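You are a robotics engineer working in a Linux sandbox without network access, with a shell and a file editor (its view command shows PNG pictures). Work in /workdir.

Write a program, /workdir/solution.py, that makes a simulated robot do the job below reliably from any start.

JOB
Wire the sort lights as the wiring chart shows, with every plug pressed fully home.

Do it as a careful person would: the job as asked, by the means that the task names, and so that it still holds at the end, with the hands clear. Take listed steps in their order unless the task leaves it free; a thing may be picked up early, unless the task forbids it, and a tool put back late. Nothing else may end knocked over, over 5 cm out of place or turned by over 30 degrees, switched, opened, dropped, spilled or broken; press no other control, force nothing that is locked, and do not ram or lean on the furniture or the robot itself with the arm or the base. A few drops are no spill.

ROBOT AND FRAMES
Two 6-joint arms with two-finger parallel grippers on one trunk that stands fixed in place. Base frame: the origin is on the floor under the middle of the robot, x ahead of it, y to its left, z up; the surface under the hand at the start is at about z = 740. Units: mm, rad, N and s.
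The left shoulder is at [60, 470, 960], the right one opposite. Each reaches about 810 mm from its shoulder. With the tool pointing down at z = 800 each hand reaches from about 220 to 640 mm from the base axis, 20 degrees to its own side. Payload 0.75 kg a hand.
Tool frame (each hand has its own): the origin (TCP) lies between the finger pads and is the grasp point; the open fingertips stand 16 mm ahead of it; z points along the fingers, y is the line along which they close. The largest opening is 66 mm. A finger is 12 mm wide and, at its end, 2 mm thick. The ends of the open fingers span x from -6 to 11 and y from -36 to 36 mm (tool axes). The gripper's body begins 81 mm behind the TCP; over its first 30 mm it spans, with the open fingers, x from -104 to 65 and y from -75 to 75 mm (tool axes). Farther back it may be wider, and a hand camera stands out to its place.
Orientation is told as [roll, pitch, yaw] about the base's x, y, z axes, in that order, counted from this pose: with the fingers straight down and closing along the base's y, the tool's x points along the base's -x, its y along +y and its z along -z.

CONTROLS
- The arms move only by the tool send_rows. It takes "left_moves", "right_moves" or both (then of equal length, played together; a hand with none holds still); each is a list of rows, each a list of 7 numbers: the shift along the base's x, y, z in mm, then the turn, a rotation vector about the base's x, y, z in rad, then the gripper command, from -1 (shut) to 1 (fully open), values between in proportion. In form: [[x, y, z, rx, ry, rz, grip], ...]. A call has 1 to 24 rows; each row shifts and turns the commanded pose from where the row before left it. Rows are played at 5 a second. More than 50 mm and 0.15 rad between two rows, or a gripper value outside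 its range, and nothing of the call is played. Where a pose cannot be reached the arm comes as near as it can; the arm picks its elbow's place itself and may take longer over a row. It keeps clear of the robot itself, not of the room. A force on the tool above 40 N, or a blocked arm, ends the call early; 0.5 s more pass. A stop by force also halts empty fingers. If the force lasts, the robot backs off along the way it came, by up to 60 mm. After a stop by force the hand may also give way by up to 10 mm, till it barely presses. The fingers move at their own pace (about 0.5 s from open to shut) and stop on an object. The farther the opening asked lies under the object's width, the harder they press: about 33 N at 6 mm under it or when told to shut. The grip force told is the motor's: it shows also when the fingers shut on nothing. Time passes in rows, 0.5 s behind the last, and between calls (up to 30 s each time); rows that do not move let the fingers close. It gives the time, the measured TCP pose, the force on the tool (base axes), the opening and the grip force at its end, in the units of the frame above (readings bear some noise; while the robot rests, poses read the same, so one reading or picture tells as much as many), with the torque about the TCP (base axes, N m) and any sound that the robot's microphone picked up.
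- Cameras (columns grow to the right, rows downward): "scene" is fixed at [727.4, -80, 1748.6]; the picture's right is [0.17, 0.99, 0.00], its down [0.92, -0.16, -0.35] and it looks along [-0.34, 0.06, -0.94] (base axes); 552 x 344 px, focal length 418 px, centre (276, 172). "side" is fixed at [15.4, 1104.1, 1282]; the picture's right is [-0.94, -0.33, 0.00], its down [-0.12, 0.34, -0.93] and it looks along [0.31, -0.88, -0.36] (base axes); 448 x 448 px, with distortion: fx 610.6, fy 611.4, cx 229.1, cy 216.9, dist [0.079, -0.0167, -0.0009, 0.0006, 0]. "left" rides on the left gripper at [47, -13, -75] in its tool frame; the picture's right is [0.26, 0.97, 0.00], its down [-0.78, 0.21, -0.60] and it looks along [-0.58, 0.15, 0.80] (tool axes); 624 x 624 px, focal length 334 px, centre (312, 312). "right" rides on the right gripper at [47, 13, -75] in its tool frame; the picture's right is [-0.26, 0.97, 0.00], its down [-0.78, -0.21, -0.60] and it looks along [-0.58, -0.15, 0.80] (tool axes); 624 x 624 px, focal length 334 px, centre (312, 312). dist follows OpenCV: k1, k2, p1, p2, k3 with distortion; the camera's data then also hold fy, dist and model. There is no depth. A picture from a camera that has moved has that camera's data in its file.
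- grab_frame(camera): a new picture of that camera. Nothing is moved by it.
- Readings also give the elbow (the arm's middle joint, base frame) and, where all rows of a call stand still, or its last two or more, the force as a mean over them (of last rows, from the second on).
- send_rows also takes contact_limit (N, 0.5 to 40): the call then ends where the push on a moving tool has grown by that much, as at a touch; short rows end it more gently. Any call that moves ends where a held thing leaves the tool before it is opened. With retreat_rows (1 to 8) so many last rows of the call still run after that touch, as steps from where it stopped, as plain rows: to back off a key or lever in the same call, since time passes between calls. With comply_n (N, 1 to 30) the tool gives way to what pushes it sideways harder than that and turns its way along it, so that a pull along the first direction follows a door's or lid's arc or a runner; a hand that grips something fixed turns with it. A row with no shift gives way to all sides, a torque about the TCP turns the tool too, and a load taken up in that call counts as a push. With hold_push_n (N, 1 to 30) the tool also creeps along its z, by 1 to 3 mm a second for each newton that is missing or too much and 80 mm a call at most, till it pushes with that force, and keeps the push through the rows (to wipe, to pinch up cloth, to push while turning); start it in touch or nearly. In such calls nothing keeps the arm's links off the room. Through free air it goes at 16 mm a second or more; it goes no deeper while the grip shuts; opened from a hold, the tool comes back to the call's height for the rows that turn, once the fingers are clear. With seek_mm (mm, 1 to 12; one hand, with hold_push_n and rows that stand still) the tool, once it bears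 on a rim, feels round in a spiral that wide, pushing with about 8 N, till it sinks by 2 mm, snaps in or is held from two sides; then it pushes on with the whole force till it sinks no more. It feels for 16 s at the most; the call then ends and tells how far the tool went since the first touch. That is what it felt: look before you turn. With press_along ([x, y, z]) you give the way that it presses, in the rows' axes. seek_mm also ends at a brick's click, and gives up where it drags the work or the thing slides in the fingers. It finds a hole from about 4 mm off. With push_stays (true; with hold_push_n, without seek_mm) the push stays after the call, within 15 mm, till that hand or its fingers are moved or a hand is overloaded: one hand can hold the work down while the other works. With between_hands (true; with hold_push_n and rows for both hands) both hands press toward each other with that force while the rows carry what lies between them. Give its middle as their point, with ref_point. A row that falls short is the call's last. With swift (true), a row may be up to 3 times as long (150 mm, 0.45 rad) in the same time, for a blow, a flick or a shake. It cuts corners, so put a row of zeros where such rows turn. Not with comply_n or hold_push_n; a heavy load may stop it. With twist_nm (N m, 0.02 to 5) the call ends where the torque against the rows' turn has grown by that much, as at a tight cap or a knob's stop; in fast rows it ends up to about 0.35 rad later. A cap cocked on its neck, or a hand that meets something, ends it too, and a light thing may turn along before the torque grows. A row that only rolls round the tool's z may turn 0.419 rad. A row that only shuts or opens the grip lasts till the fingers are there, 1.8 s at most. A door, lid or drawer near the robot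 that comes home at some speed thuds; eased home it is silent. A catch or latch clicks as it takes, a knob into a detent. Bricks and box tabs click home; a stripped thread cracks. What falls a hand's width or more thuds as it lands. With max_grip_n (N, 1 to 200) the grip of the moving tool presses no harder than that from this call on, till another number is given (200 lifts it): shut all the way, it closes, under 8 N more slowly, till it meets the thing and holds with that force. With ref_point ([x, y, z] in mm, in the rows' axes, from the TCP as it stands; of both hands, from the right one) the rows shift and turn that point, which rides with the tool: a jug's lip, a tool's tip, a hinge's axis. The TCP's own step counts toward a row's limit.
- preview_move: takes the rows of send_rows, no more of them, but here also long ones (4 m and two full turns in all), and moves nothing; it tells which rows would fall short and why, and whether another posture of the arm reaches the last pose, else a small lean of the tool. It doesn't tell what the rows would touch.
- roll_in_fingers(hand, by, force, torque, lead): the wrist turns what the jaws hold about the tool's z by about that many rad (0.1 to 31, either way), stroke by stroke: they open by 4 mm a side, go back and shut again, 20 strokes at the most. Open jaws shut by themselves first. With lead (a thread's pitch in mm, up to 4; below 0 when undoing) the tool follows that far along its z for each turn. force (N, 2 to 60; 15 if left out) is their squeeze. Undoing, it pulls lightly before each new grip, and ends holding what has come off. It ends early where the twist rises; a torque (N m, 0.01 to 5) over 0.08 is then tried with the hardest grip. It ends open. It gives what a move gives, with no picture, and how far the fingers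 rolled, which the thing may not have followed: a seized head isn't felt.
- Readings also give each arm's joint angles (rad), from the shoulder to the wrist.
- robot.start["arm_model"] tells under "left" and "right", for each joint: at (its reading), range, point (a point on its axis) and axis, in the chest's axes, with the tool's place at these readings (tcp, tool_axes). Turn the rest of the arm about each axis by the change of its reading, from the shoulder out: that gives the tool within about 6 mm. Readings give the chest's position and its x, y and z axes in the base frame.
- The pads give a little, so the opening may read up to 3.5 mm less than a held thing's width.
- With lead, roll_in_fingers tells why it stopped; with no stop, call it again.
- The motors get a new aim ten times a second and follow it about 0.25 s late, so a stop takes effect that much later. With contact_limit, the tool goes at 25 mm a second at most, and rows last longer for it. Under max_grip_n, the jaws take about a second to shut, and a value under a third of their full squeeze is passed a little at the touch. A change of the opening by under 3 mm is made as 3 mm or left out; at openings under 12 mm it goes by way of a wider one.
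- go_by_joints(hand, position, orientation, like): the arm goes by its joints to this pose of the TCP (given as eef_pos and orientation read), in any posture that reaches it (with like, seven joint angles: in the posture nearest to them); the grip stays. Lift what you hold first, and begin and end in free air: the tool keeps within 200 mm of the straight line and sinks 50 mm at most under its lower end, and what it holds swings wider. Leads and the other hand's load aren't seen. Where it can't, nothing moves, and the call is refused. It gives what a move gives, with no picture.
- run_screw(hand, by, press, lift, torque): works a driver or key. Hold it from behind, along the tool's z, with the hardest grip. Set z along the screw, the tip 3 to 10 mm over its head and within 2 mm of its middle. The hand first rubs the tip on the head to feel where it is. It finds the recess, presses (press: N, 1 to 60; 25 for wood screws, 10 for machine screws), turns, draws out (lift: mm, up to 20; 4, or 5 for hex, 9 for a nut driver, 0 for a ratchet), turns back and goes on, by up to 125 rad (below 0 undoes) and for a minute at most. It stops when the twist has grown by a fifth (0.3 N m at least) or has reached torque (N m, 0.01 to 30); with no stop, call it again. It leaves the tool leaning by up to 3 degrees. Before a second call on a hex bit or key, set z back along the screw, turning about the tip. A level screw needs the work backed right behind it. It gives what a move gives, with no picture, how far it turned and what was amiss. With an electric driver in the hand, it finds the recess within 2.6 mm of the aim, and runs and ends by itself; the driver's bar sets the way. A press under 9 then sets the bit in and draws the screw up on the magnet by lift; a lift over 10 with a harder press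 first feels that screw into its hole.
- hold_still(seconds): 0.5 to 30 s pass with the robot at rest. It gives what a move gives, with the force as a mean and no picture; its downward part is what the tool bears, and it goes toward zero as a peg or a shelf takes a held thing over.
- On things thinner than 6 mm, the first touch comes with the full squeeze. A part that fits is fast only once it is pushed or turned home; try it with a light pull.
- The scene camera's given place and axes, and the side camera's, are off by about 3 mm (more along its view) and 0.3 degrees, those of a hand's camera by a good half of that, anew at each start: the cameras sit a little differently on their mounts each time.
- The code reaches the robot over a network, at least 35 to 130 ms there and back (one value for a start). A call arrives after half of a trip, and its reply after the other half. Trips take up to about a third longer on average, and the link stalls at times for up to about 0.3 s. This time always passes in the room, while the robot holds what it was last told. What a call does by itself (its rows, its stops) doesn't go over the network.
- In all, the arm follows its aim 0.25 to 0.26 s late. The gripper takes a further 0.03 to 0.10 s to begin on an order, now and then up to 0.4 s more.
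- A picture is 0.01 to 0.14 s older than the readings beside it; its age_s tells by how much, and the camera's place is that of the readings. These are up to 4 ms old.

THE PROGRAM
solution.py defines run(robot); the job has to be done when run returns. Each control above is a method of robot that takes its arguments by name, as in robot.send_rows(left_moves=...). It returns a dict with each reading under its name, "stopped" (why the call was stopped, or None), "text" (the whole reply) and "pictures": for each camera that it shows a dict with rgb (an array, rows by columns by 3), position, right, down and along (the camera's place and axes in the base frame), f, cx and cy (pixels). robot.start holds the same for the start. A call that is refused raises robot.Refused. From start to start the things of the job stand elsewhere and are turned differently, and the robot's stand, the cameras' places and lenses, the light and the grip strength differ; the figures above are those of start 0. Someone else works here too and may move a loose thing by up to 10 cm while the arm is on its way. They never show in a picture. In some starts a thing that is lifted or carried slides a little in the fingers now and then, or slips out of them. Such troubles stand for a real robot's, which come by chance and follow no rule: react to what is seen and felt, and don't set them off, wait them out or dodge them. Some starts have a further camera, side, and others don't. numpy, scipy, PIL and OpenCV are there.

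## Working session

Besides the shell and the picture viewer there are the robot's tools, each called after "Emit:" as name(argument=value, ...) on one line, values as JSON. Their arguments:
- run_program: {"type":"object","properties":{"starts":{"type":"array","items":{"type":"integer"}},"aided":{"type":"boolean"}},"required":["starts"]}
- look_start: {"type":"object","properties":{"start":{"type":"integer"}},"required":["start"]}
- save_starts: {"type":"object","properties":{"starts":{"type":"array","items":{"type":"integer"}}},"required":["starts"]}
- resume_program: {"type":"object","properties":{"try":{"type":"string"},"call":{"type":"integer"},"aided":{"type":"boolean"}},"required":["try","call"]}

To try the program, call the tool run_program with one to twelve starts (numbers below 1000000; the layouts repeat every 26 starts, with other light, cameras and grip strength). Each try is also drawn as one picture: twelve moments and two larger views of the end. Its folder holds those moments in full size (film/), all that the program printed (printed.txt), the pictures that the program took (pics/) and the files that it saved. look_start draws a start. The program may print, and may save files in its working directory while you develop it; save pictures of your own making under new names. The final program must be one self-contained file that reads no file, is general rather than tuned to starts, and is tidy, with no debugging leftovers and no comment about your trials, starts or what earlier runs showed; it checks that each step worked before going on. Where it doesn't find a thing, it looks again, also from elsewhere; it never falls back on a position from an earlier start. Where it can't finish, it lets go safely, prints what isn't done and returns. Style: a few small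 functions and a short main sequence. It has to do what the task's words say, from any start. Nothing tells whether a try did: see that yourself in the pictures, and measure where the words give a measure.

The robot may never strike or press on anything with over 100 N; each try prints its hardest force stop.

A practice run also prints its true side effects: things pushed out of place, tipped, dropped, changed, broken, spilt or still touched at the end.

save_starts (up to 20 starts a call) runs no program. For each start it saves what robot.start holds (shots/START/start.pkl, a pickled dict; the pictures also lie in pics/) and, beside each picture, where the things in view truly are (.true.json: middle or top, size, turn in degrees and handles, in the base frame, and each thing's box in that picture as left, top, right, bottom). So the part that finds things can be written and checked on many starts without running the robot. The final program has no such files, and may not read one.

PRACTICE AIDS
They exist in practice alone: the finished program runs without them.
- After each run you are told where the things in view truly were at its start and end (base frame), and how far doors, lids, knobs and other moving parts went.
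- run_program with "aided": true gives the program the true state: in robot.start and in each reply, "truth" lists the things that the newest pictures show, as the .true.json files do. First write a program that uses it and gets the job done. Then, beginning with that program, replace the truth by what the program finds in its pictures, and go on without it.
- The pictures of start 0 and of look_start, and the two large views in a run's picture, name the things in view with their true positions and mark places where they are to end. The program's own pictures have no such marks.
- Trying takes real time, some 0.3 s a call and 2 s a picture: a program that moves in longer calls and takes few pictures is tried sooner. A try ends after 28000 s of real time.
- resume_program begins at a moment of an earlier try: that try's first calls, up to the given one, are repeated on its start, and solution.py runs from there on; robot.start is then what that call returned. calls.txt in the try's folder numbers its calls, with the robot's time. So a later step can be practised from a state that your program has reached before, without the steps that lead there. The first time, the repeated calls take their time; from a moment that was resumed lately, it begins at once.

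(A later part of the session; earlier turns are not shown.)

Emit:
run_program(starts=[300,301,302,303,304,305,306,307,308,309,310,311])

```text
start 300: the program ran to its end; ended at 1191 s after 1040 calls; force stops 1, the hardest at 40 N; side effects: none; picture: runs/071_start300/film.png
truly, at the start (base frame, mm): power lead middle [262.0, 127.0, 743.0]; power plug middle [361.0, 163.0, 746.0], turned -84.0 degrees; power plug middle [367.0, 111.0, 746.0], turned -84.0 degrees; scanner lead middle [286.0, 6.0, 745.0]; scanner plug middle [386.0, -30.0, 747.0], turned -122.0 degrees; scanner plug middle [355.0, -73.0, 746.0], turned -123.0 degrees; link lead middle [305.0, 284.0, 743.0]; link plug middle [404.0, 325.0, 747.0], turned -82.0 degrees; link plug middle [412.0, 273.0, 747.0], turned -82.0 degrees; link lead middle [296.0, 31.0, 745.0]; link plug middle [392.0, 72.0, 747.0], turned -84.0 degrees; link plug middle [407.0, 20.0, 747.0], turned -86.0 degrees; link lead middle [263.0, -163.0, 743.0]; link plug middle [370.0, -169.0, 747.0], turned -107.0 degrees; link plug middle [355.0, -219.0, 747.0], turned -107.0 degrees; link lead middle [309.0, -310.0, 743.0]
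truly, at the end (base frame, mm): power lead middle [505.0, 207.0, 822.0]; power plug middle [505.0, 142.0, 796.0], turned 89.0 degrees; power plug middle [505.0, 320.0, 796.0], turned 88.0 degrees; scanner lead middle [490.0, 146.0, 816.0]; scanner plug middle [505.0, 92.0, 797.0], turned 88.0 degrees; scanner plug middle [505.0, 230.0, 797.0], turned 88.0 degrees; link lead middle [504.0, -35.0, 843.0]; link plug middle [505.0, -28.0, 793.0], turned 90.0 degrees; link plug middle [505.0, 42.0, 794.0], turned 90.0 degrees; link lead middle [485.0, -67.0, 796.0]; link plug middle [505.0, -126.0, 794.0], turned -89.0 degrees; link plug middle [505.0, -73.0, 794.0], turned 90.0 degrees; link lead middle [542.0, -156.0, 853.0]; link plug middle [505.0, -170.0, 794.0], turned 90.0 degrees; link plug middle [505.0, -224.0, 794.0], turned 90.0 degrees; link lead middle [533.0, -249.0, 852.0]
CONTROLLER OUT - A IN: the plug is not where it was seen
CONTROLLER OUT - A IN: the fingers do not hold the plug
CONTROLLER OUT - A IN: this hand cannot bring the plug to its socket as it holds it
SCANNER DATA - CONTROLLER DATA: the arm has not arrived
All leads are wired and their plugs are home.

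start 301: the program ran to its end; ended at 1220 s after 950 calls; force stops 0; side effects: none; picture: runs/071_start301/film.png
truly, at the start (base frame, mm): power lead middle [367.0, 192.0, 743.0]; power plug middle [463.0, 236.0, 746.0], turned -79.0 degrees; power plug middle [472.0, 185.0, 746.0], turned -79.0 degrees; scanner lead middle [345.0, -37.0, 743.0]; scanner plug middle [429.0, 23.0, 746.0], turned -64.0 degrees; scanner plug middle [451.0, -24.0, 746.0], turned -64.0 degrees; link lead middle [324.0, 331.0, 743.0]; link plug middle [417.0, 385.0, 747.0], turned -74.0 degrees; link plug middle [431.0, 335.0, 747.0], turned -74.0 degrees; link lead middle [354.0, 119.0, 743.0]; link plug middle [457.0, 148.0, 747.0], turned -89.0 degrees; link plug middle [459.0, 96.0, 747.0], turned -89.0 degrees; link lead middle [281.0, -110.0, 743.0]; link plug middle [380.0, -70.0, 747.0], turned -82.0 degrees; link plug middle [388.0, -121.0, 747.0], turned -82.0 degrees; link lead middle [267.0, -293.0, 743.0]
truly, at the end (base frame, mm): power lead middle [553.0, 253.0, 825.0]; power plug middle [554.0, 192.0, 797.0], turned 92.0 degrees; power plug middle [555.0, 370.0, 796.0], turned -3.0 degrees; scanner lead middle [584.0, 210.0, 866.0]; scanner plug middle [555.0, 142.0, 797.0], turned 89.0 degrees; scanner plug middle [556.0, 279.0, 797.0], turned -90.0 degrees; link lead middle [531.0, 10.0, 817.0]; link plug middle [555.0, 92.0, 794.0], turned 89.0 degrees; link plug middle [555.0, 22.0, 794.0], turned 90.0 degrees; link lead middle [529.0, -14.0, 798.0]; link plug middle [555.0, -76.0, 794.0], turned -89.0 degrees; link plug middle [555.0, -22.0, 794.0], turned 91.0 degrees; link lead middle [532.0, -118.0, 795.0]; link plug middle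 [555.0, -174.0, 794.0], turned -90.0 degrees; link plug middle [555.0, -120.0, 794.0], turned 90.0 degrees; link lead middle [545.0, -190.0, 821.0]
B OUT - C IN: this hand cannot bring the plug to its socket as it holds it
C OUT - D IN: stopped (right hand): the held thing left the tool; the commanded pose is now the measured one
C OUT - D IN: the arm has not arrived
A OUT - B IN: this hand cannot bring the plug to its socket as it holds it
CONTROLLER OUT - A IN: this hand cannot bring the plug to its socket as it holds it
All leads are wired and their plugs are home.

start 302: the program ran to its end; ended at 1034 s after 901 calls; force stops 0; side effects: none; picture: runs/071_start302/film.png
truly, at the start (base frame, mm): power lead middle [365.0, 364.0, 743.0]; power plug middle [470.0, 350.0, 746.0], turned -112.0 degrees; power plug middle [451.0, 301.0, 746.0], turned -112.0 degrees; scanner lead middle [367.0, 65.0, 743.0]; scanner plug middle [468.0, 100.0, 746.0], turned -84.0 degrees; scanner plug middle [470.0, 48.0, 746.0], turned -88.0 degrees; link lead middle [364.0, 438.0, 743.0]; link plug middle [469.0, 459.0, 747.0], turned -93.0 degrees; link plug middle [467.0, 407.0, 747.0], turned -93.0 degrees; link lead middle [328.0, 239.0, 743.0]; link plug middle [435.0, 230.0, 747.0], turned -109.0 degrees; link plug middle [418.0, 180.0, 747.0], turned -109.0 degrees; link lead middle [317.0, 6.0, 743.0]; link plug middle [423.0, -14.0, 747.0], turned -112.0 degrees; link plug middle [401.0, -61.0, 747.0], turned -116.0 degrees; link lead middle [304.0, -168.0, 743.0]
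truly, at the end (base frame, mm): power lead middle [556.0, 389.0, 888.0]; power plug middle [555.0, 292.0, 796.0], turned 90.0 degrees; power plug middle [555.0, 470.0, 796.0], turned 90.0 degrees; scanner lead middle [568.0, 309.0, 878.0]; scanner plug middle [555.0, 242.0, 797.0], turned 90.0 degrees; scanner plug middle [556.0, 380.0, 797.0], turned -90.0 degrees; link lead middle [546.0, 103.0, 821.0]; link plug middle [555.0, 192.0, 794.0], turned 90.0 degrees; link plug middle [555.0, 122.0, 794.0], turned 90.0 degrees; link lead middle [539.0, 2.0, 811.0]; link plug middle [555.0, 78.0, 794.0], turned 90.0 degrees; link plug middle [555.0, 24.0, 794.0], turned 90.0 degrees; link lead middle [567.0, 8.0, 829.0]; link plug middle [555.0, -74.0, 794.0], turned -90.0 degrees; link plug middle [555.0, -21.0, 794.0], turned 90.0 degrees; link lead middle [595.0, -161.0, 881.0]
pressing in B OUT: the fingers have slid off the plug
All leads are wired and their plugs are home.

start 303: the program ran to its end; ended at 1376 s after 1146 calls; force stops 0; side effects: none; picture: runs/071_start303/film.png
truly, at the start (base frame, mm): power lead middle [359.0, 152.0, 743.0]; power plug middle [461.0, 176.0, 746.0], turned -91.0 degrees; power plug middle [462.0, 125.0, 746.0], turned -94.0 degrees; scanner lead middle [338.0, -95.0, 743.0]; scanner plug middle [439.0, -53.0, 746.0], turned -75.0 degrees; scanner plug middle [438.0, -103.0, 746.0], turned -78.0 degrees; link lead middle [344.0, 328.0, 743.0]; link plug middle [451.0, 319.0, 747.0], turned -108.0 degrees; link plug middle [434.0, 270.0, 747.0], turned -108.0 degrees; link lead middle [337.0, 49.0, 743.0]; link plug middle [441.0, 66.0, 747.0], turned -93.0 degrees; link plug middle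 [441.0, 22.0, 747.0], turned -96.0 degrees; link lead middle [360.0, -180.0, 743.0]; link plug middle [464.0, -165.0, 747.0], turned -96.0 degrees; link plug middle [463.0, -214.0, 747.0], turned -98.0 degrees; link lead middle [349.0, -325.0, 743.0]
truly, at the end (base frame, mm): power lead middle [549.0, 199.0, 821.0]; power plug middle [555.0, 142.0, 796.0], turned 90.0 degrees; power plug middle [555.0, 320.0, 796.0], turned -90.0 degrees; scanner lead middle [480.0, 112.0, 770.0]; scanner plug middle [566.0, 128.0, 793.0], turned 114.0 degrees; scanner plug middle [525.0, 138.0, 793.0], turned -148.0 degrees; link lead middle [548.0, -45.0, 816.0]; link plug middle [555.0, -28.0, 794.0], turned 90.0 degrees; link plug middle [555.0, 42.0, 794.0], turned 90.0 degrees; link lead middle [539.0, -82.0, 796.0]; link plug middle [555.0, -126.0, 794.0], turned -90.0 degrees; link plug middle [555.0, -72.0, 794.0], turned 89.0 degrees; link lead middle [582.0, -149.0, 816.0]; link plug middle [555.0, -224.0, 794.0], turned -90.0 degrees; link plug middle [555.0, -170.0, 794.0], turned 90.0 degrees; link lead middle [551.0, -239.0, 826.0]
A OUT - B IN: this hand cannot bring the plug to its socket as it holds it
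SCANNER DATA - CONTROLLER DATA: this hand cannot bring the plug to its socket as it holds it
SCANNER DATA - CONTROLLER DATA: this hand cannot bring the plug to its socket as it holds it
SCANNER DATA - CONTROLLER DATA: the arm has not arrived
SCANNER DATA - CONTROLLER DATA: the plug has not stayed in CONTROLLER DATA
SCANNER DATA - CONTROLLER DATA: no scanner lead is found
SCANNER DATA - CONTROLLER DATA: no scanner lead is found
SCANNER DATA - CONTROLLER DATA: no scanner lead is found
Not done: no plug is home in SCANNER DATA, CONTROLLER DATA.

start 304: the program ran to its end; ended at 1210 s after 1089 calls; force stops 0; side effects: none; picture: runs/071_start304/film.png
truly, at the start (base frame, mm): power lead middle [285.0, 255.0, 745.0]; power plug middle [391.0, 270.0, 746.0], turned -97.0 degrees; power plug middle [382.0, 219.0, 746.0], turned -97.0 degrees; scanner lead middle [286.0, -65.0, 745.0]; scanner plug middle [363.0, 9.0, 746.0], turned -57.0 degrees; scanner plug middle [387.0, -39.0, 747.0], turned -61.0 degrees; link lead middle [288.0, 396.0, 743.0]; link plug middle [396.0, 391.0, 747.0], turned -107.0 degrees; link plug middle [381.0, 341.0, 747.0], turned -107.0 degrees; link lead middle [288.0, 182.0, 745.0]; link plug middle [391.0, 154.0, 747.0], turned -117.0 degrees; link plug middle [368.0, 108.0, 747.0], turned -120.0 degrees; link lead middle [320.0, -100.0, 743.0]; link plug middle [427.0, -98.0, 747.0], turned -102.0 degrees; link plug middle [416.0, -149.0, 747.0], turned -100.0 degrees; link lead middle [323.0, -202.0, 743.0]
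truly, at the end (base frame, mm): power lead middle [485.0, 259.0, 832.0]; power plug middle [505.0, 192.0, 797.0], turned 94.0 degrees; power plug middle [505.0, 370.0, 796.0], turned -91.0 degrees; scanner lead middle [493.0, 188.0, 807.0]; scanner plug middle [505.0, 142.0, 797.0], turned 89.0 degrees; scanner plug middle [505.0, 280.0, 797.0], turned -90.0 degrees; link lead middle [487.0, 14.0, 804.0]; link plug middle [505.0, 92.0, 794.0], turned 90.0 degrees; link plug middle [505.0, 22.0, 794.0], turned 90.0 degrees; link lead middle [479.0, -76.0, 876.0]; link plug middle [505.0, -22.0, 794.0], turned 90.0 degrees; link plug middle [505.0, -76.0, 794.0], turned -90.0 degrees; link lead middle [546.0, -106.0, 841.0]; link plug middle [505.0, -174.0, 794.0], turned 91.0 degrees; link plug middle [505.0, -120.0, 794.0], turned 90.0 degrees; link lead middle [481.0, -211.0, 799.0]
C OUT - D IN: this hand cannot bring the plug to its socket as it holds it
SCANNER DATA - CONTROLLER DATA: this hand cannot bring the plug to its socket as it holds it
pressing in SCANNER DATA: the fingers have slid off the plug
SCANNER DATA - CONTROLLER DATA: the plug in SCANNER DATA is hidden from near by
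SCANNER DATA: the plug has not stayed in SCANNER DATA
SCANNER DATA - CONTROLLER DATA: the other end of the lead in CONTROLLER DATA is not found
All leads are wired and their plugs are home.

start 305: the program ran to its end; ended at 972 s after 836 calls; force stops 0; side effects: none; picture: runs/071_start305/film.png
truly, at the start (base frame, mm): power lead middle [356.0, 210.0, 743.0]; power plug middle [440.0, 275.0, 746.0], turned -66.0 degrees; power plug middle [461.0, 227.0, 746.0], turned -66.0 degrees; scanner lead middle [372.0, 35.0, 744.0]; scanner plug middle [473.0, 62.0, 746.0], turned -88.0 degrees; scanner plug middle [475.0, 11.0, 746.0], turned -91.0 degrees; link lead middle [329.0, 368.0, 743.0]; link plug middle [436.0, 380.0, 747.0], turned -97.0 degrees; link plug middle [430.0, 329.0, 747.0], turned -97.0 degrees; link lead middle [347.0, 101.0, 745.0]; link plug middle [429.0, 177.0, 747.0], turned -60.0 degrees; link plug middle [445.0, 130.0, 747.0], turned -58.0 degrees; link lead middle [373.0, -76.0, 743.0]; link plug middle [480.0, -71.0, 747.0], turned -101.0 degrees; link plug middle [470.0, -122.0, 747.0], turned -101.0 degrees; link lead middle [292.0, -237.0, 743.0]
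truly, at the end (base frame, mm): power lead middle [547.0, 313.0, 811.0]; power plug middle [555.0, 242.0, 796.0], turned 92.0 degrees; power plug middle [555.0, 420.0, 796.0], turned 0.0 degrees; scanner lead middle [541.0, 227.0, 810.0]; scanner plug middle [555.0, 330.0, 797.0], turned 89.0 degrees; scanner plug middle [555.0, 193.0, 797.0], turned 90.0 degrees; link lead middle [539.0, 59.0, 814.0]; link plug middle [555.0, 142.0, 794.0], turned 91.0 degrees; link plug middle [555.0, 73.0, 794.0], turned 90.0 degrees; link lead middle [535.0, -23.0, 882.0]; link plug middle [555.0, 28.0, 794.0], turned 89.0 degrees; link plug middle [555.0, -26.0, 794.0], turned -89.0 degrees; link lead middle [543.0, -52.0, 805.0]; link plug middle [555.0, -70.0, 794.0], turned 90.0 degrees; link plug middle [555.0, -124.0, 794.0], turned 90.0 degrees; link lead middle [609.0, -213.0, 843.0]
B OUT - C IN: this hand cannot bring the plug to its socket as it holds it
CONTROLLER OUT - A IN: this hand cannot bring the plug to its socket as it holds it
All leads are wired and their plugs are home.

start 306: the program ran to its end; ended at 1176 s after 988 calls; force stops 0; side effects: none; picture: runs/071_start306/film.png
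truly, at the start (base frame, mm): power lead middle [361.0, 229.0, 743.0]; power plug middle [462.0, 200.0, 746.0], turned -120.0 degrees; power plug middle [435.0, 155.0, 746.0], turned -120.0 degrees; scanner lead middle [364.0, -104.0, 743.0]; scanner plug middle [460.0, -60.0, 746.0], turned -80.0 degrees; scanner plug middle [469.0, -112.0, 746.0], turned -80.0 degrees; link lead middle [345.0, 323.0, 743.0]; link plug middle [449.0, 352.0, 747.0], turned -88.0 degrees; link plug middle [450.0, 300.0, 747.0], turned -88.0 degrees; link lead middle [323.0, 29.0, 743.0]; link plug middle [427.0, 59.0, 747.0], turned -88.0 degrees; link plug middle [429.0, 7.0, 747.0], turned -88.0 degrees; link lead middle [354.0, -198.0, 743.0]; link plug middle [460.0, -178.0, 747.0], turned -93.0 degrees; link plug middle [457.0, -230.0, 747.0], turned -93.0 degrees; link lead middle [298.0, -330.0, 743.0]
truly, at the end (base frame, mm): power lead middle [562.0, 238.0, 872.0]; power plug middle [555.0, 320.0, 796.0], turned -179.0 degrees; power plug middle [555.0, 142.0, 796.0], turned 92.0 degrees; scanner lead middle [564.0, 159.0, 874.0]; scanner plug middle [555.0, 93.0, 797.0], turned 89.0 degrees; scanner plug middle [555.0, 230.0, 797.0], turned -90.0 degrees; link lead middle [546.0, -34.0, 816.0]; link plug middle [555.0, -28.0, 794.0], turned 90.0 degrees; link plug middle [555.0, 42.0, 794.0], turned 90.0 degrees; link lead middle [557.0, -69.0, 824.0]; link plug middle [555.0, -126.0, 794.0], turned -89.0 degrees; link plug middle [555.0, -72.0, 794.0], turned 90.0 degrees; link lead middle [552.0, -146.0, 817.0]; link plug middle [555.0, -170.0, 794.0], turned 90.0 degrees; link plug middle [555.0, -224.0, 794.0], turned 91.0 degrees; link lead middle [565.0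, -240.0, 836.0]
A OUT - B IN: the plug does not find the socket B IN
A OUT - B IN: the plug sits badly in the fingers
CONTROLLER OUT - A IN: this hand cannot bring the plug to its socket as it holds it
SCANNER DATA - CONTROLLER DATA: this hand cannot bring the plug to its socket as it holds it
All leads are wired and their plugs are home.

start 307: the program ran to its end; ended at 1017 s after 882 calls; force stops 0; side effects: none; picture: runs/071_start307/film.png
truly, at the start (base frame, mm): power lead middle [325.0, 317.0, 743.0]; power plug middle [417.0, 367.0, 746.0], turned -76.0 degrees; power plug middle [430.0, 317.0, 746.0], turned -76.0 degrees; scanner lead middle [337.0, 122.0, 743.0]; scanner plug middle [430.0, 171.0, 746.0], turned -77.0 degrees; scanner plug middle [442.0, 120.0, 746.0], turned -77.0 degrees; link lead middle [367.0, 495.0, 743.0]; link plug middle [474.0, 504.0, 747.0], turned -99.0 degrees; link plug middle [466.0, 453.0, 747.0], turned -99.0 degrees; link lead middle [340.0, 236.0, 743.0]; link plug middle [440.0, 277.0, 747.0], turned -81.0 degrees; link plug middle [447.0, 225.0, 747.0], turned -81.0 degrees; link lead middle [257.0, 18.0, 743.0]; link plug middle [347.0, 76.0, 747.0], turned -71.0 degrees; link plug middle [364.0, 27.0, 747.0], turned -71.0 degrees; link lead middle [339.0, -76.0, 743.0]
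truly, at the end (base frame, mm): power lead middle [551.0, 402.0, 818.0]; power plug middle [554.0, 520.0, 796.0], turned 178.0 degrees; power plug middle [554.0, 342.0, 797.0], turned 90.0 degrees; scanner lead middle [585.0, 359.0, 869.0]; scanner plug middle [555.0, 430.0, 797.0], turned 90.0 degrees; scanner plug middle [555.0, 293.0, 797.0], turned 91.0 degrees; link lead middle [609.0, 206.0, 826.0]; link plug middle [555.0, 172.0, 794.0], turned 90.0 degrees; link plug middle [555.0, 242.0, 794.0], turned -90.0 degrees; link lead middle [534.0, 56.0, 811.0]; link plug middle [555.0, 128.0, 794.0], turned 90.0 degrees; link plug middle [555.0, 75.0, 794.0], turned 90.0 degrees; link lead middle [523.0, 3.0, 829.0]; link plug middle [555.0, 30.0, 794.0], turned -90.0 degrees; link plug middle [555.0, -24.0, 794.0], turned 90.0 degrees; link lead middle [537.0, -55.0, 803.0]
C OUT - D IN: this hand cannot bring the plug to its socket as it holds it
C OUT - D IN: this hand cannot bring the plug to its socket as it holds it
A OUT - B IN: this hand cannot bring the plug to its socket as it holds it
All leads are wired and their plugs are home.

start 308: the program ran to its end; ended at 1334 s after 1174 calls; force stops 1, the hardest at 46 N; side effects: none; picture: runs/071_start308/film.png
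truly, at the start (base frame, mm): power lead middle [341.0, 213.0, 744.0]; power plug middle [411.0, 293.0, 746.0], turned -55.0 degrees; power plug middle [440.0, 251.0, 746.0], turned -55.0 degrees; scanner lead middle [318.0, 90.0, 743.0]; scanner plug middle [420.0, 64.0, 746.0], turned -119.0 degrees; scanner plug middle [394.0, 18.0, 746.0], turned -119.0 degrees; link lead middle [380.0, 427.0, 743.0]; link plug middle [484.0, 455.0, 747.0], turned -89.0 degrees; link plug middle [485.0, 403.0, 747.0], turned -89.0 degrees; link lead middle [324.0, 170.0, 744.0]; link plug middle [432.0, 173.0, 747.0], turned -102.0 degrees; link plug middle [420.0, 122.0, 747.0], turned -102.0 degrees; link lead middle [370.0, -103.0, 743.0]; link plug middle [472.0, -68.0, 747.0], turned -84.0 degrees; link plug middle [477.0, -119.0, 747.0], turned -84.0 degrees; link lead middle [288.0, -162.0, 743.0]
truly, at the end (base frame, mm): power lead middle [557.0, 292.0, 809.0]; power plug middle [554.0, 241.0, 798.0], turned 7.0 degrees; power plug middle [555.0, 419.0, 797.0], turned -92.0 degrees; scanner lead middle [534.0, 243.0, 800.0]; scanner plug middle [555.0, 330.0, 797.0], turned 90.0 degrees; scanner plug middle [555.0, 192.0, 797.0], turned 89.0 degrees; link lead middle [536.0, 83.0, 794.0]; link plug middle [555.0, 72.0, 794.0], turned 89.0 degrees; link plug middle [555.0, 142.0, 794.0], turned -90.0 degrees; link lead middle [531.0, 27.0, 797.0]; link plug middle [555.0, -26.0, 794.0], turned -89.0 degrees; link plug middle [555.0, 28.0, 794.0], turned 90.0 degrees; link lead middle [544.0, -46.0, 812.0]; link plug middle [555.0, -70.0, 794.0], turned 90.0 degrees; link plug middle [555.0, -124.0, 794.0], turned 90.0 degrees; link lead middle [598.0, -163.0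, 859.0]
B OUT - C IN: this hand cannot bring the plug to its socket as it holds it
A OUT - B IN: this hand cannot bring the plug to its socket as it holds it
A OUT - B IN: this hand cannot bring the plug to its socket as it holds it
SCANNER DATA - CONTROLLER DATA: the plug sits badly in the fingers
pressing in CONTROLLER DC: stopped in row 2 (left hand): the force on the tool passed its limit at 46 N (the readings are from after the stop); the commanded pose is now the measured one
CONTROLLER DC: the plug still shows a gap of 0.9 mm
CONTROLLER DC: the plug still shows a gap of 1.2 mm
All leads are wired and their plugs are home.

start 309: the program ran to its end; ended at 1183 s after 1009 calls; force stops 0; side effects: none; picture: runs/071_start309/film.png
truly, at the start (base frame, mm): power lead middle [289.0, 302.0, 743.0]; power plug middle [391.0, 329.0, 746.0], turned -89.0 degrees; power plug middle [392.0, 277.0, 746.0], turned -89.0 degrees; scanner lead middle [272.0, 35.0, 743.0]; scanner plug middle [350.0, 106.0, 746.0], turned -62.0 degrees; scanner plug middle [375.0, 60.0, 746.0], turned -62.0 degrees; link lead middle [302.0, 406.0, 743.0]; link plug middle [404.0, 441.0, 747.0], turned -85.0 degrees; link plug middle [408.0, 389.0, 747.0], turned -85.0 degrees; link lead middle [289.0, 163.0, 743.0]; link plug middle [371.0, 234.0, 747.0], turned -63.0 degrees; link plug middle [394.0, 187.0, 747.0], turned -63.0 degrees; link lead middle [278.0, -72.0, 744.0]; link plug middle [373.0, -9.0, 747.0], turned -67.0 degrees; link plug middle [376.0, -56.0, 747.0], turned -61.0 degrees; link lead middle [283.0, -132.0, 744.0]
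truly, at the end (base frame, mm): power lead middle [508.0, 386.0, 873.0]; power plug middle [505.0, 470.0, 796.0], turned 179.0 degrees; power plug middle [505.0, 292.0, 796.0], turned 91.0 degrees; scanner lead middle [532.0, 309.0, 869.0]; scanner plug middle [505.0, 380.0, 797.0], turned 90.0 degrees; scanner plug middle [505.0, 242.0, 797.0], turned 91.0 degrees; link lead middle [489.0, 107.0, 816.0]; link plug middle [505.0, 192.0, 794.0], turned 90.0 degrees; link plug middle [505.0, 122.0, 794.0], turned 90.0 degrees; link lead middle [484.0, 10.0, 806.0]; link plug middle [505.0, 78.0, 794.0], turned 90.0 degrees; link plug middle [505.0, 24.0, 794.0], turned 90.0 degrees; link lead middle [482.0, -15.0, 795.0]; link plug middle [505.0, -74.0, 794.0], turned -89.0 degrees; link plug middle [505.0, -20.0, 794.0], turned 90.0 degrees; link lead middle [497.0, -91.0, 821.0]
C OUT - D IN: the fingers do not come down beside the plug
All leads are wired and their plugs are home.

start 310: the program ran to its end; ended at 994 s after 819 calls; force stops 0; side effects: none; picture: runs/071_start310/film.png
truly, at the start (base frame, mm): power lead middle [328.0, 265.0, 743.0]; power plug middle [427.0, 298.0, 746.0], turned -85.0 degrees; power plug middle [431.0, 247.0, 746.0], turned -85.0 degrees; scanner lead middle [343.0, 63.0, 743.0]; scanner plug middle [447.0, 76.0, 746.0], turned -97.0 degrees; scanner plug middle [441.0, 24.0, 746.0], turned -97.0 degrees; link lead middle [341.0, 421.0, 743.0]; link plug middle [448.0, 433.0, 747.0], turned -97.0 degrees; link plug middle [441.0, 382.0, 747.0], turned -97.0 degrees; link lead middle [341.0, 156.0, 743.0]; link plug middle [447.0, 175.0, 747.0], turned -94.0 degrees; link plug middle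 [444.0, 123.0, 747.0], turned -94.0 degrees; link lead middle [315.0, -28.0, 743.0]; link plug middle [421.0, -44.0, 747.0], turned -112.0 degrees; link plug middle [402.0, -92.0, 747.0], turned -112.0 degrees; link lead middle [315.0, -203.0, 743.0]
truly, at the end (base frame, mm): power lead middle [548.0, 308.0, 816.0]; power plug middle [555.0, 420.0, 796.0], turned 179.0 degrees; power plug middle [555.0, 242.0, 796.0], turned 89.0 degrees; scanner lead middle [567.0, 262.0, 876.0]; scanner plug middle [555.0, 193.0, 797.0], turned 90.0 degrees; scanner plug middle [555.0, 330.0, 797.0], turned -90.0 degrees; link lead middle [540.0, 56.0, 815.0]; link plug middle [555.0, 142.0, 794.0], turned 90.0 degrees; link plug middle [555.0, 72.0, 794.0], turned 90.0 degrees; link lead middle [533.0, -22.0, 882.0]; link plug middle [555.0, 28.0, 794.0], turned 90.0 degrees; link plug middle [555.0, -26.0, 794.0], turned -89.0 degrees; link lead middle [528.0, -69.0, 794.0]; link plug middle [555.0, -124.0, 794.0], turned -90.0 degrees; link plug middle [555.0, -70.0, 794.0], turned 90.0 degrees; link lead middle [605.0, -209.0, 871.0]
B OUT - C IN: this hand cannot bring the plug to its socket as it holds it
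All leads are wired and their plugs are home.

start 311: the program ran to its end; ended at 1057 s after 933 calls; force stops 0; side effects: none; picture: runs/071_start311/film.png
truly, at the start (base frame, mm): power lead middle [321.0, 164.0, 743.0]; power plug middle [425.0, 196.0, 746.0], turned -81.0 degrees; power plug middle [420.0, 153.0, 746.0], turned -82.0 degrees; scanner lead middle [356.0, -105.0, 743.0]; scanner plug middle [450.0, -58.0, 746.0], turned -77.0 degrees; scanner plug middle [461.0, -109.0, 746.0], turned -77.0 degrees; link lead middle [338.0, 353.0, 743.0]; link plug middle [445.0, 343.0, 747.0], turned -109.0 degrees; link plug middle [428.0, 294.0, 747.0], turned -109.0 degrees; link lead middle [370.0, 82.0, 743.0]; link plug middle [478.0, 91.0, 747.0], turned -96.0 degrees; link plug middle [468.0, 40.0, 747.0], turned -102.0 degrees; link lead middle [375.0, -211.0, 743.0]; link plug middle [475.0, -174.0, 747.0], turned -84.0 degrees; link plug middle [481.0, -225.0, 747.0], turned -83.0 degrees; link lead middle [305.0, -279.0, 743.0]
truly, at the end (base frame, mm): power lead middle [551.0, 213.0, 810.0]; power plug middle [555.0, 143.0, 796.0], turned 91.0 degrees; power plug middle [555.0, 320.0, 796.0], turned -1.0 degrees; scanner lead middle [567.0, 162.0, 873.0]; scanner plug middle [555.0, 93.0, 797.0], turned 90.0 degrees; scanner plug middle [555.0, 230.0, 797.0], turned -90.0 degrees; link lead middle [549.0, -43.0, 815.0]; link plug middle [555.0, -28.0, 794.0], turned 90.0 degrees; link plug middle [555.0, 42.0, 794.0], turned 90.0 degrees; link lead middle [538.0, -81.0, 796.0]; link plug middle [555.0, -126.0, 794.0], turned -90.0 degrees; link plug middle [555.0, -72.0, 794.0], turned 89.0 degrees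; link lead middle [599.0, -205.0, 798.0]; link plug middle [555.0, -170.0, 794.0], turned 90.0 degrees; link plug middle [555.0, -224.0, 794.0], turned 90.0 degrees; link lead middle [576.0, -285.0, 872.0]
A OUT - B IN: this hand cannot bring the plug to its socket as it holds it
A OUT - B IN: this hand cannot bring the plug to its socket as it holds it
A OUT - B IN: this hand cannot bring the plug to its socket as it holds it
CONTROLLER OUT - A IN: this hand cannot bring the plug to its socket as it holds it
SCANNER DATA - CONTROLLER DATA: this hand cannot bring the plug to its socket as it holds it
All leads are wired and their plugs are home.
```

```bash
cd /workdir && ls runs/071_start303 runs/071_start308; cat dev/pm.py; wc -l dev/w_*.py; tail -5 runs/071_start303/calls.txt | cut -c1-200
```

```text
runs/071_start303:
calls.txt
film
film.png
pics
printed.txt
solution.py

runs/071_start308:
calls.txt
film
film.png
pics
printed.txt
solution.py
import sys,glob,cv2,numpy as np,os
a=sys.argv[1:]; cols,size=6,260
while a[0].startswith('-'):
    k=a.pop(0); v=int(a.pop(0))
    if k=='-c': cols=v
    else: size=v
run=glob.glob(f'/workdir/runs/{a[0]}*')[0]
fs=[f for f in sorted(glob.glob(run+'/pics/*.png'),key=lambda f:int(os.path.basename(f).split('_')[0])) if not os.path.basename(f).startswith('000')]
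gr=[l.split()[:2] for l in open(run+'/calls.txt') if 'grab_frame' in l]
ims=[]
for s in a[1:]:
    lo,hi=map(float,(s.split('-')*2)[:2])
    for f,(n,t) in zip(fs,gr):
        if lo<=float(t)<=hi+.99:
            im=cv2.imread(f); im=cv2.resize((255*(im/255)**.7).astype(np.uint8),(size,size),interpolation=cv2.INTER_AREA)[::-1,::-1].copy()
            cv2.putText(im,f'{os.path.basename(f)[:5]} c{n} {t}s',(3,14),0,.45,(0,255,255),1); ims.append(im)
while len(ims)%cols: ims.append(0*ims[0])
cv2.imwrite('/workdir/dev/a.png',np.vstack([np.hstack(ims[i:i+cols]) for i in range(0,len(ims),cols)]))
print(len(fs),len(gr),len(ims))
  321 dev/w_arm.py
  196 dev/w_cell.py
  242 dev/w_eye.py
  921 dev/w_job.py
  252 dev/w_plug.py
 1932 total
1142 1370.4 s grab_frame
1143 1372.0 s go_by_joints
1144 1372.1 s grab_frame
1145 1374.9 s go_by_joints
1146 1375.7 s go_by_joints
```

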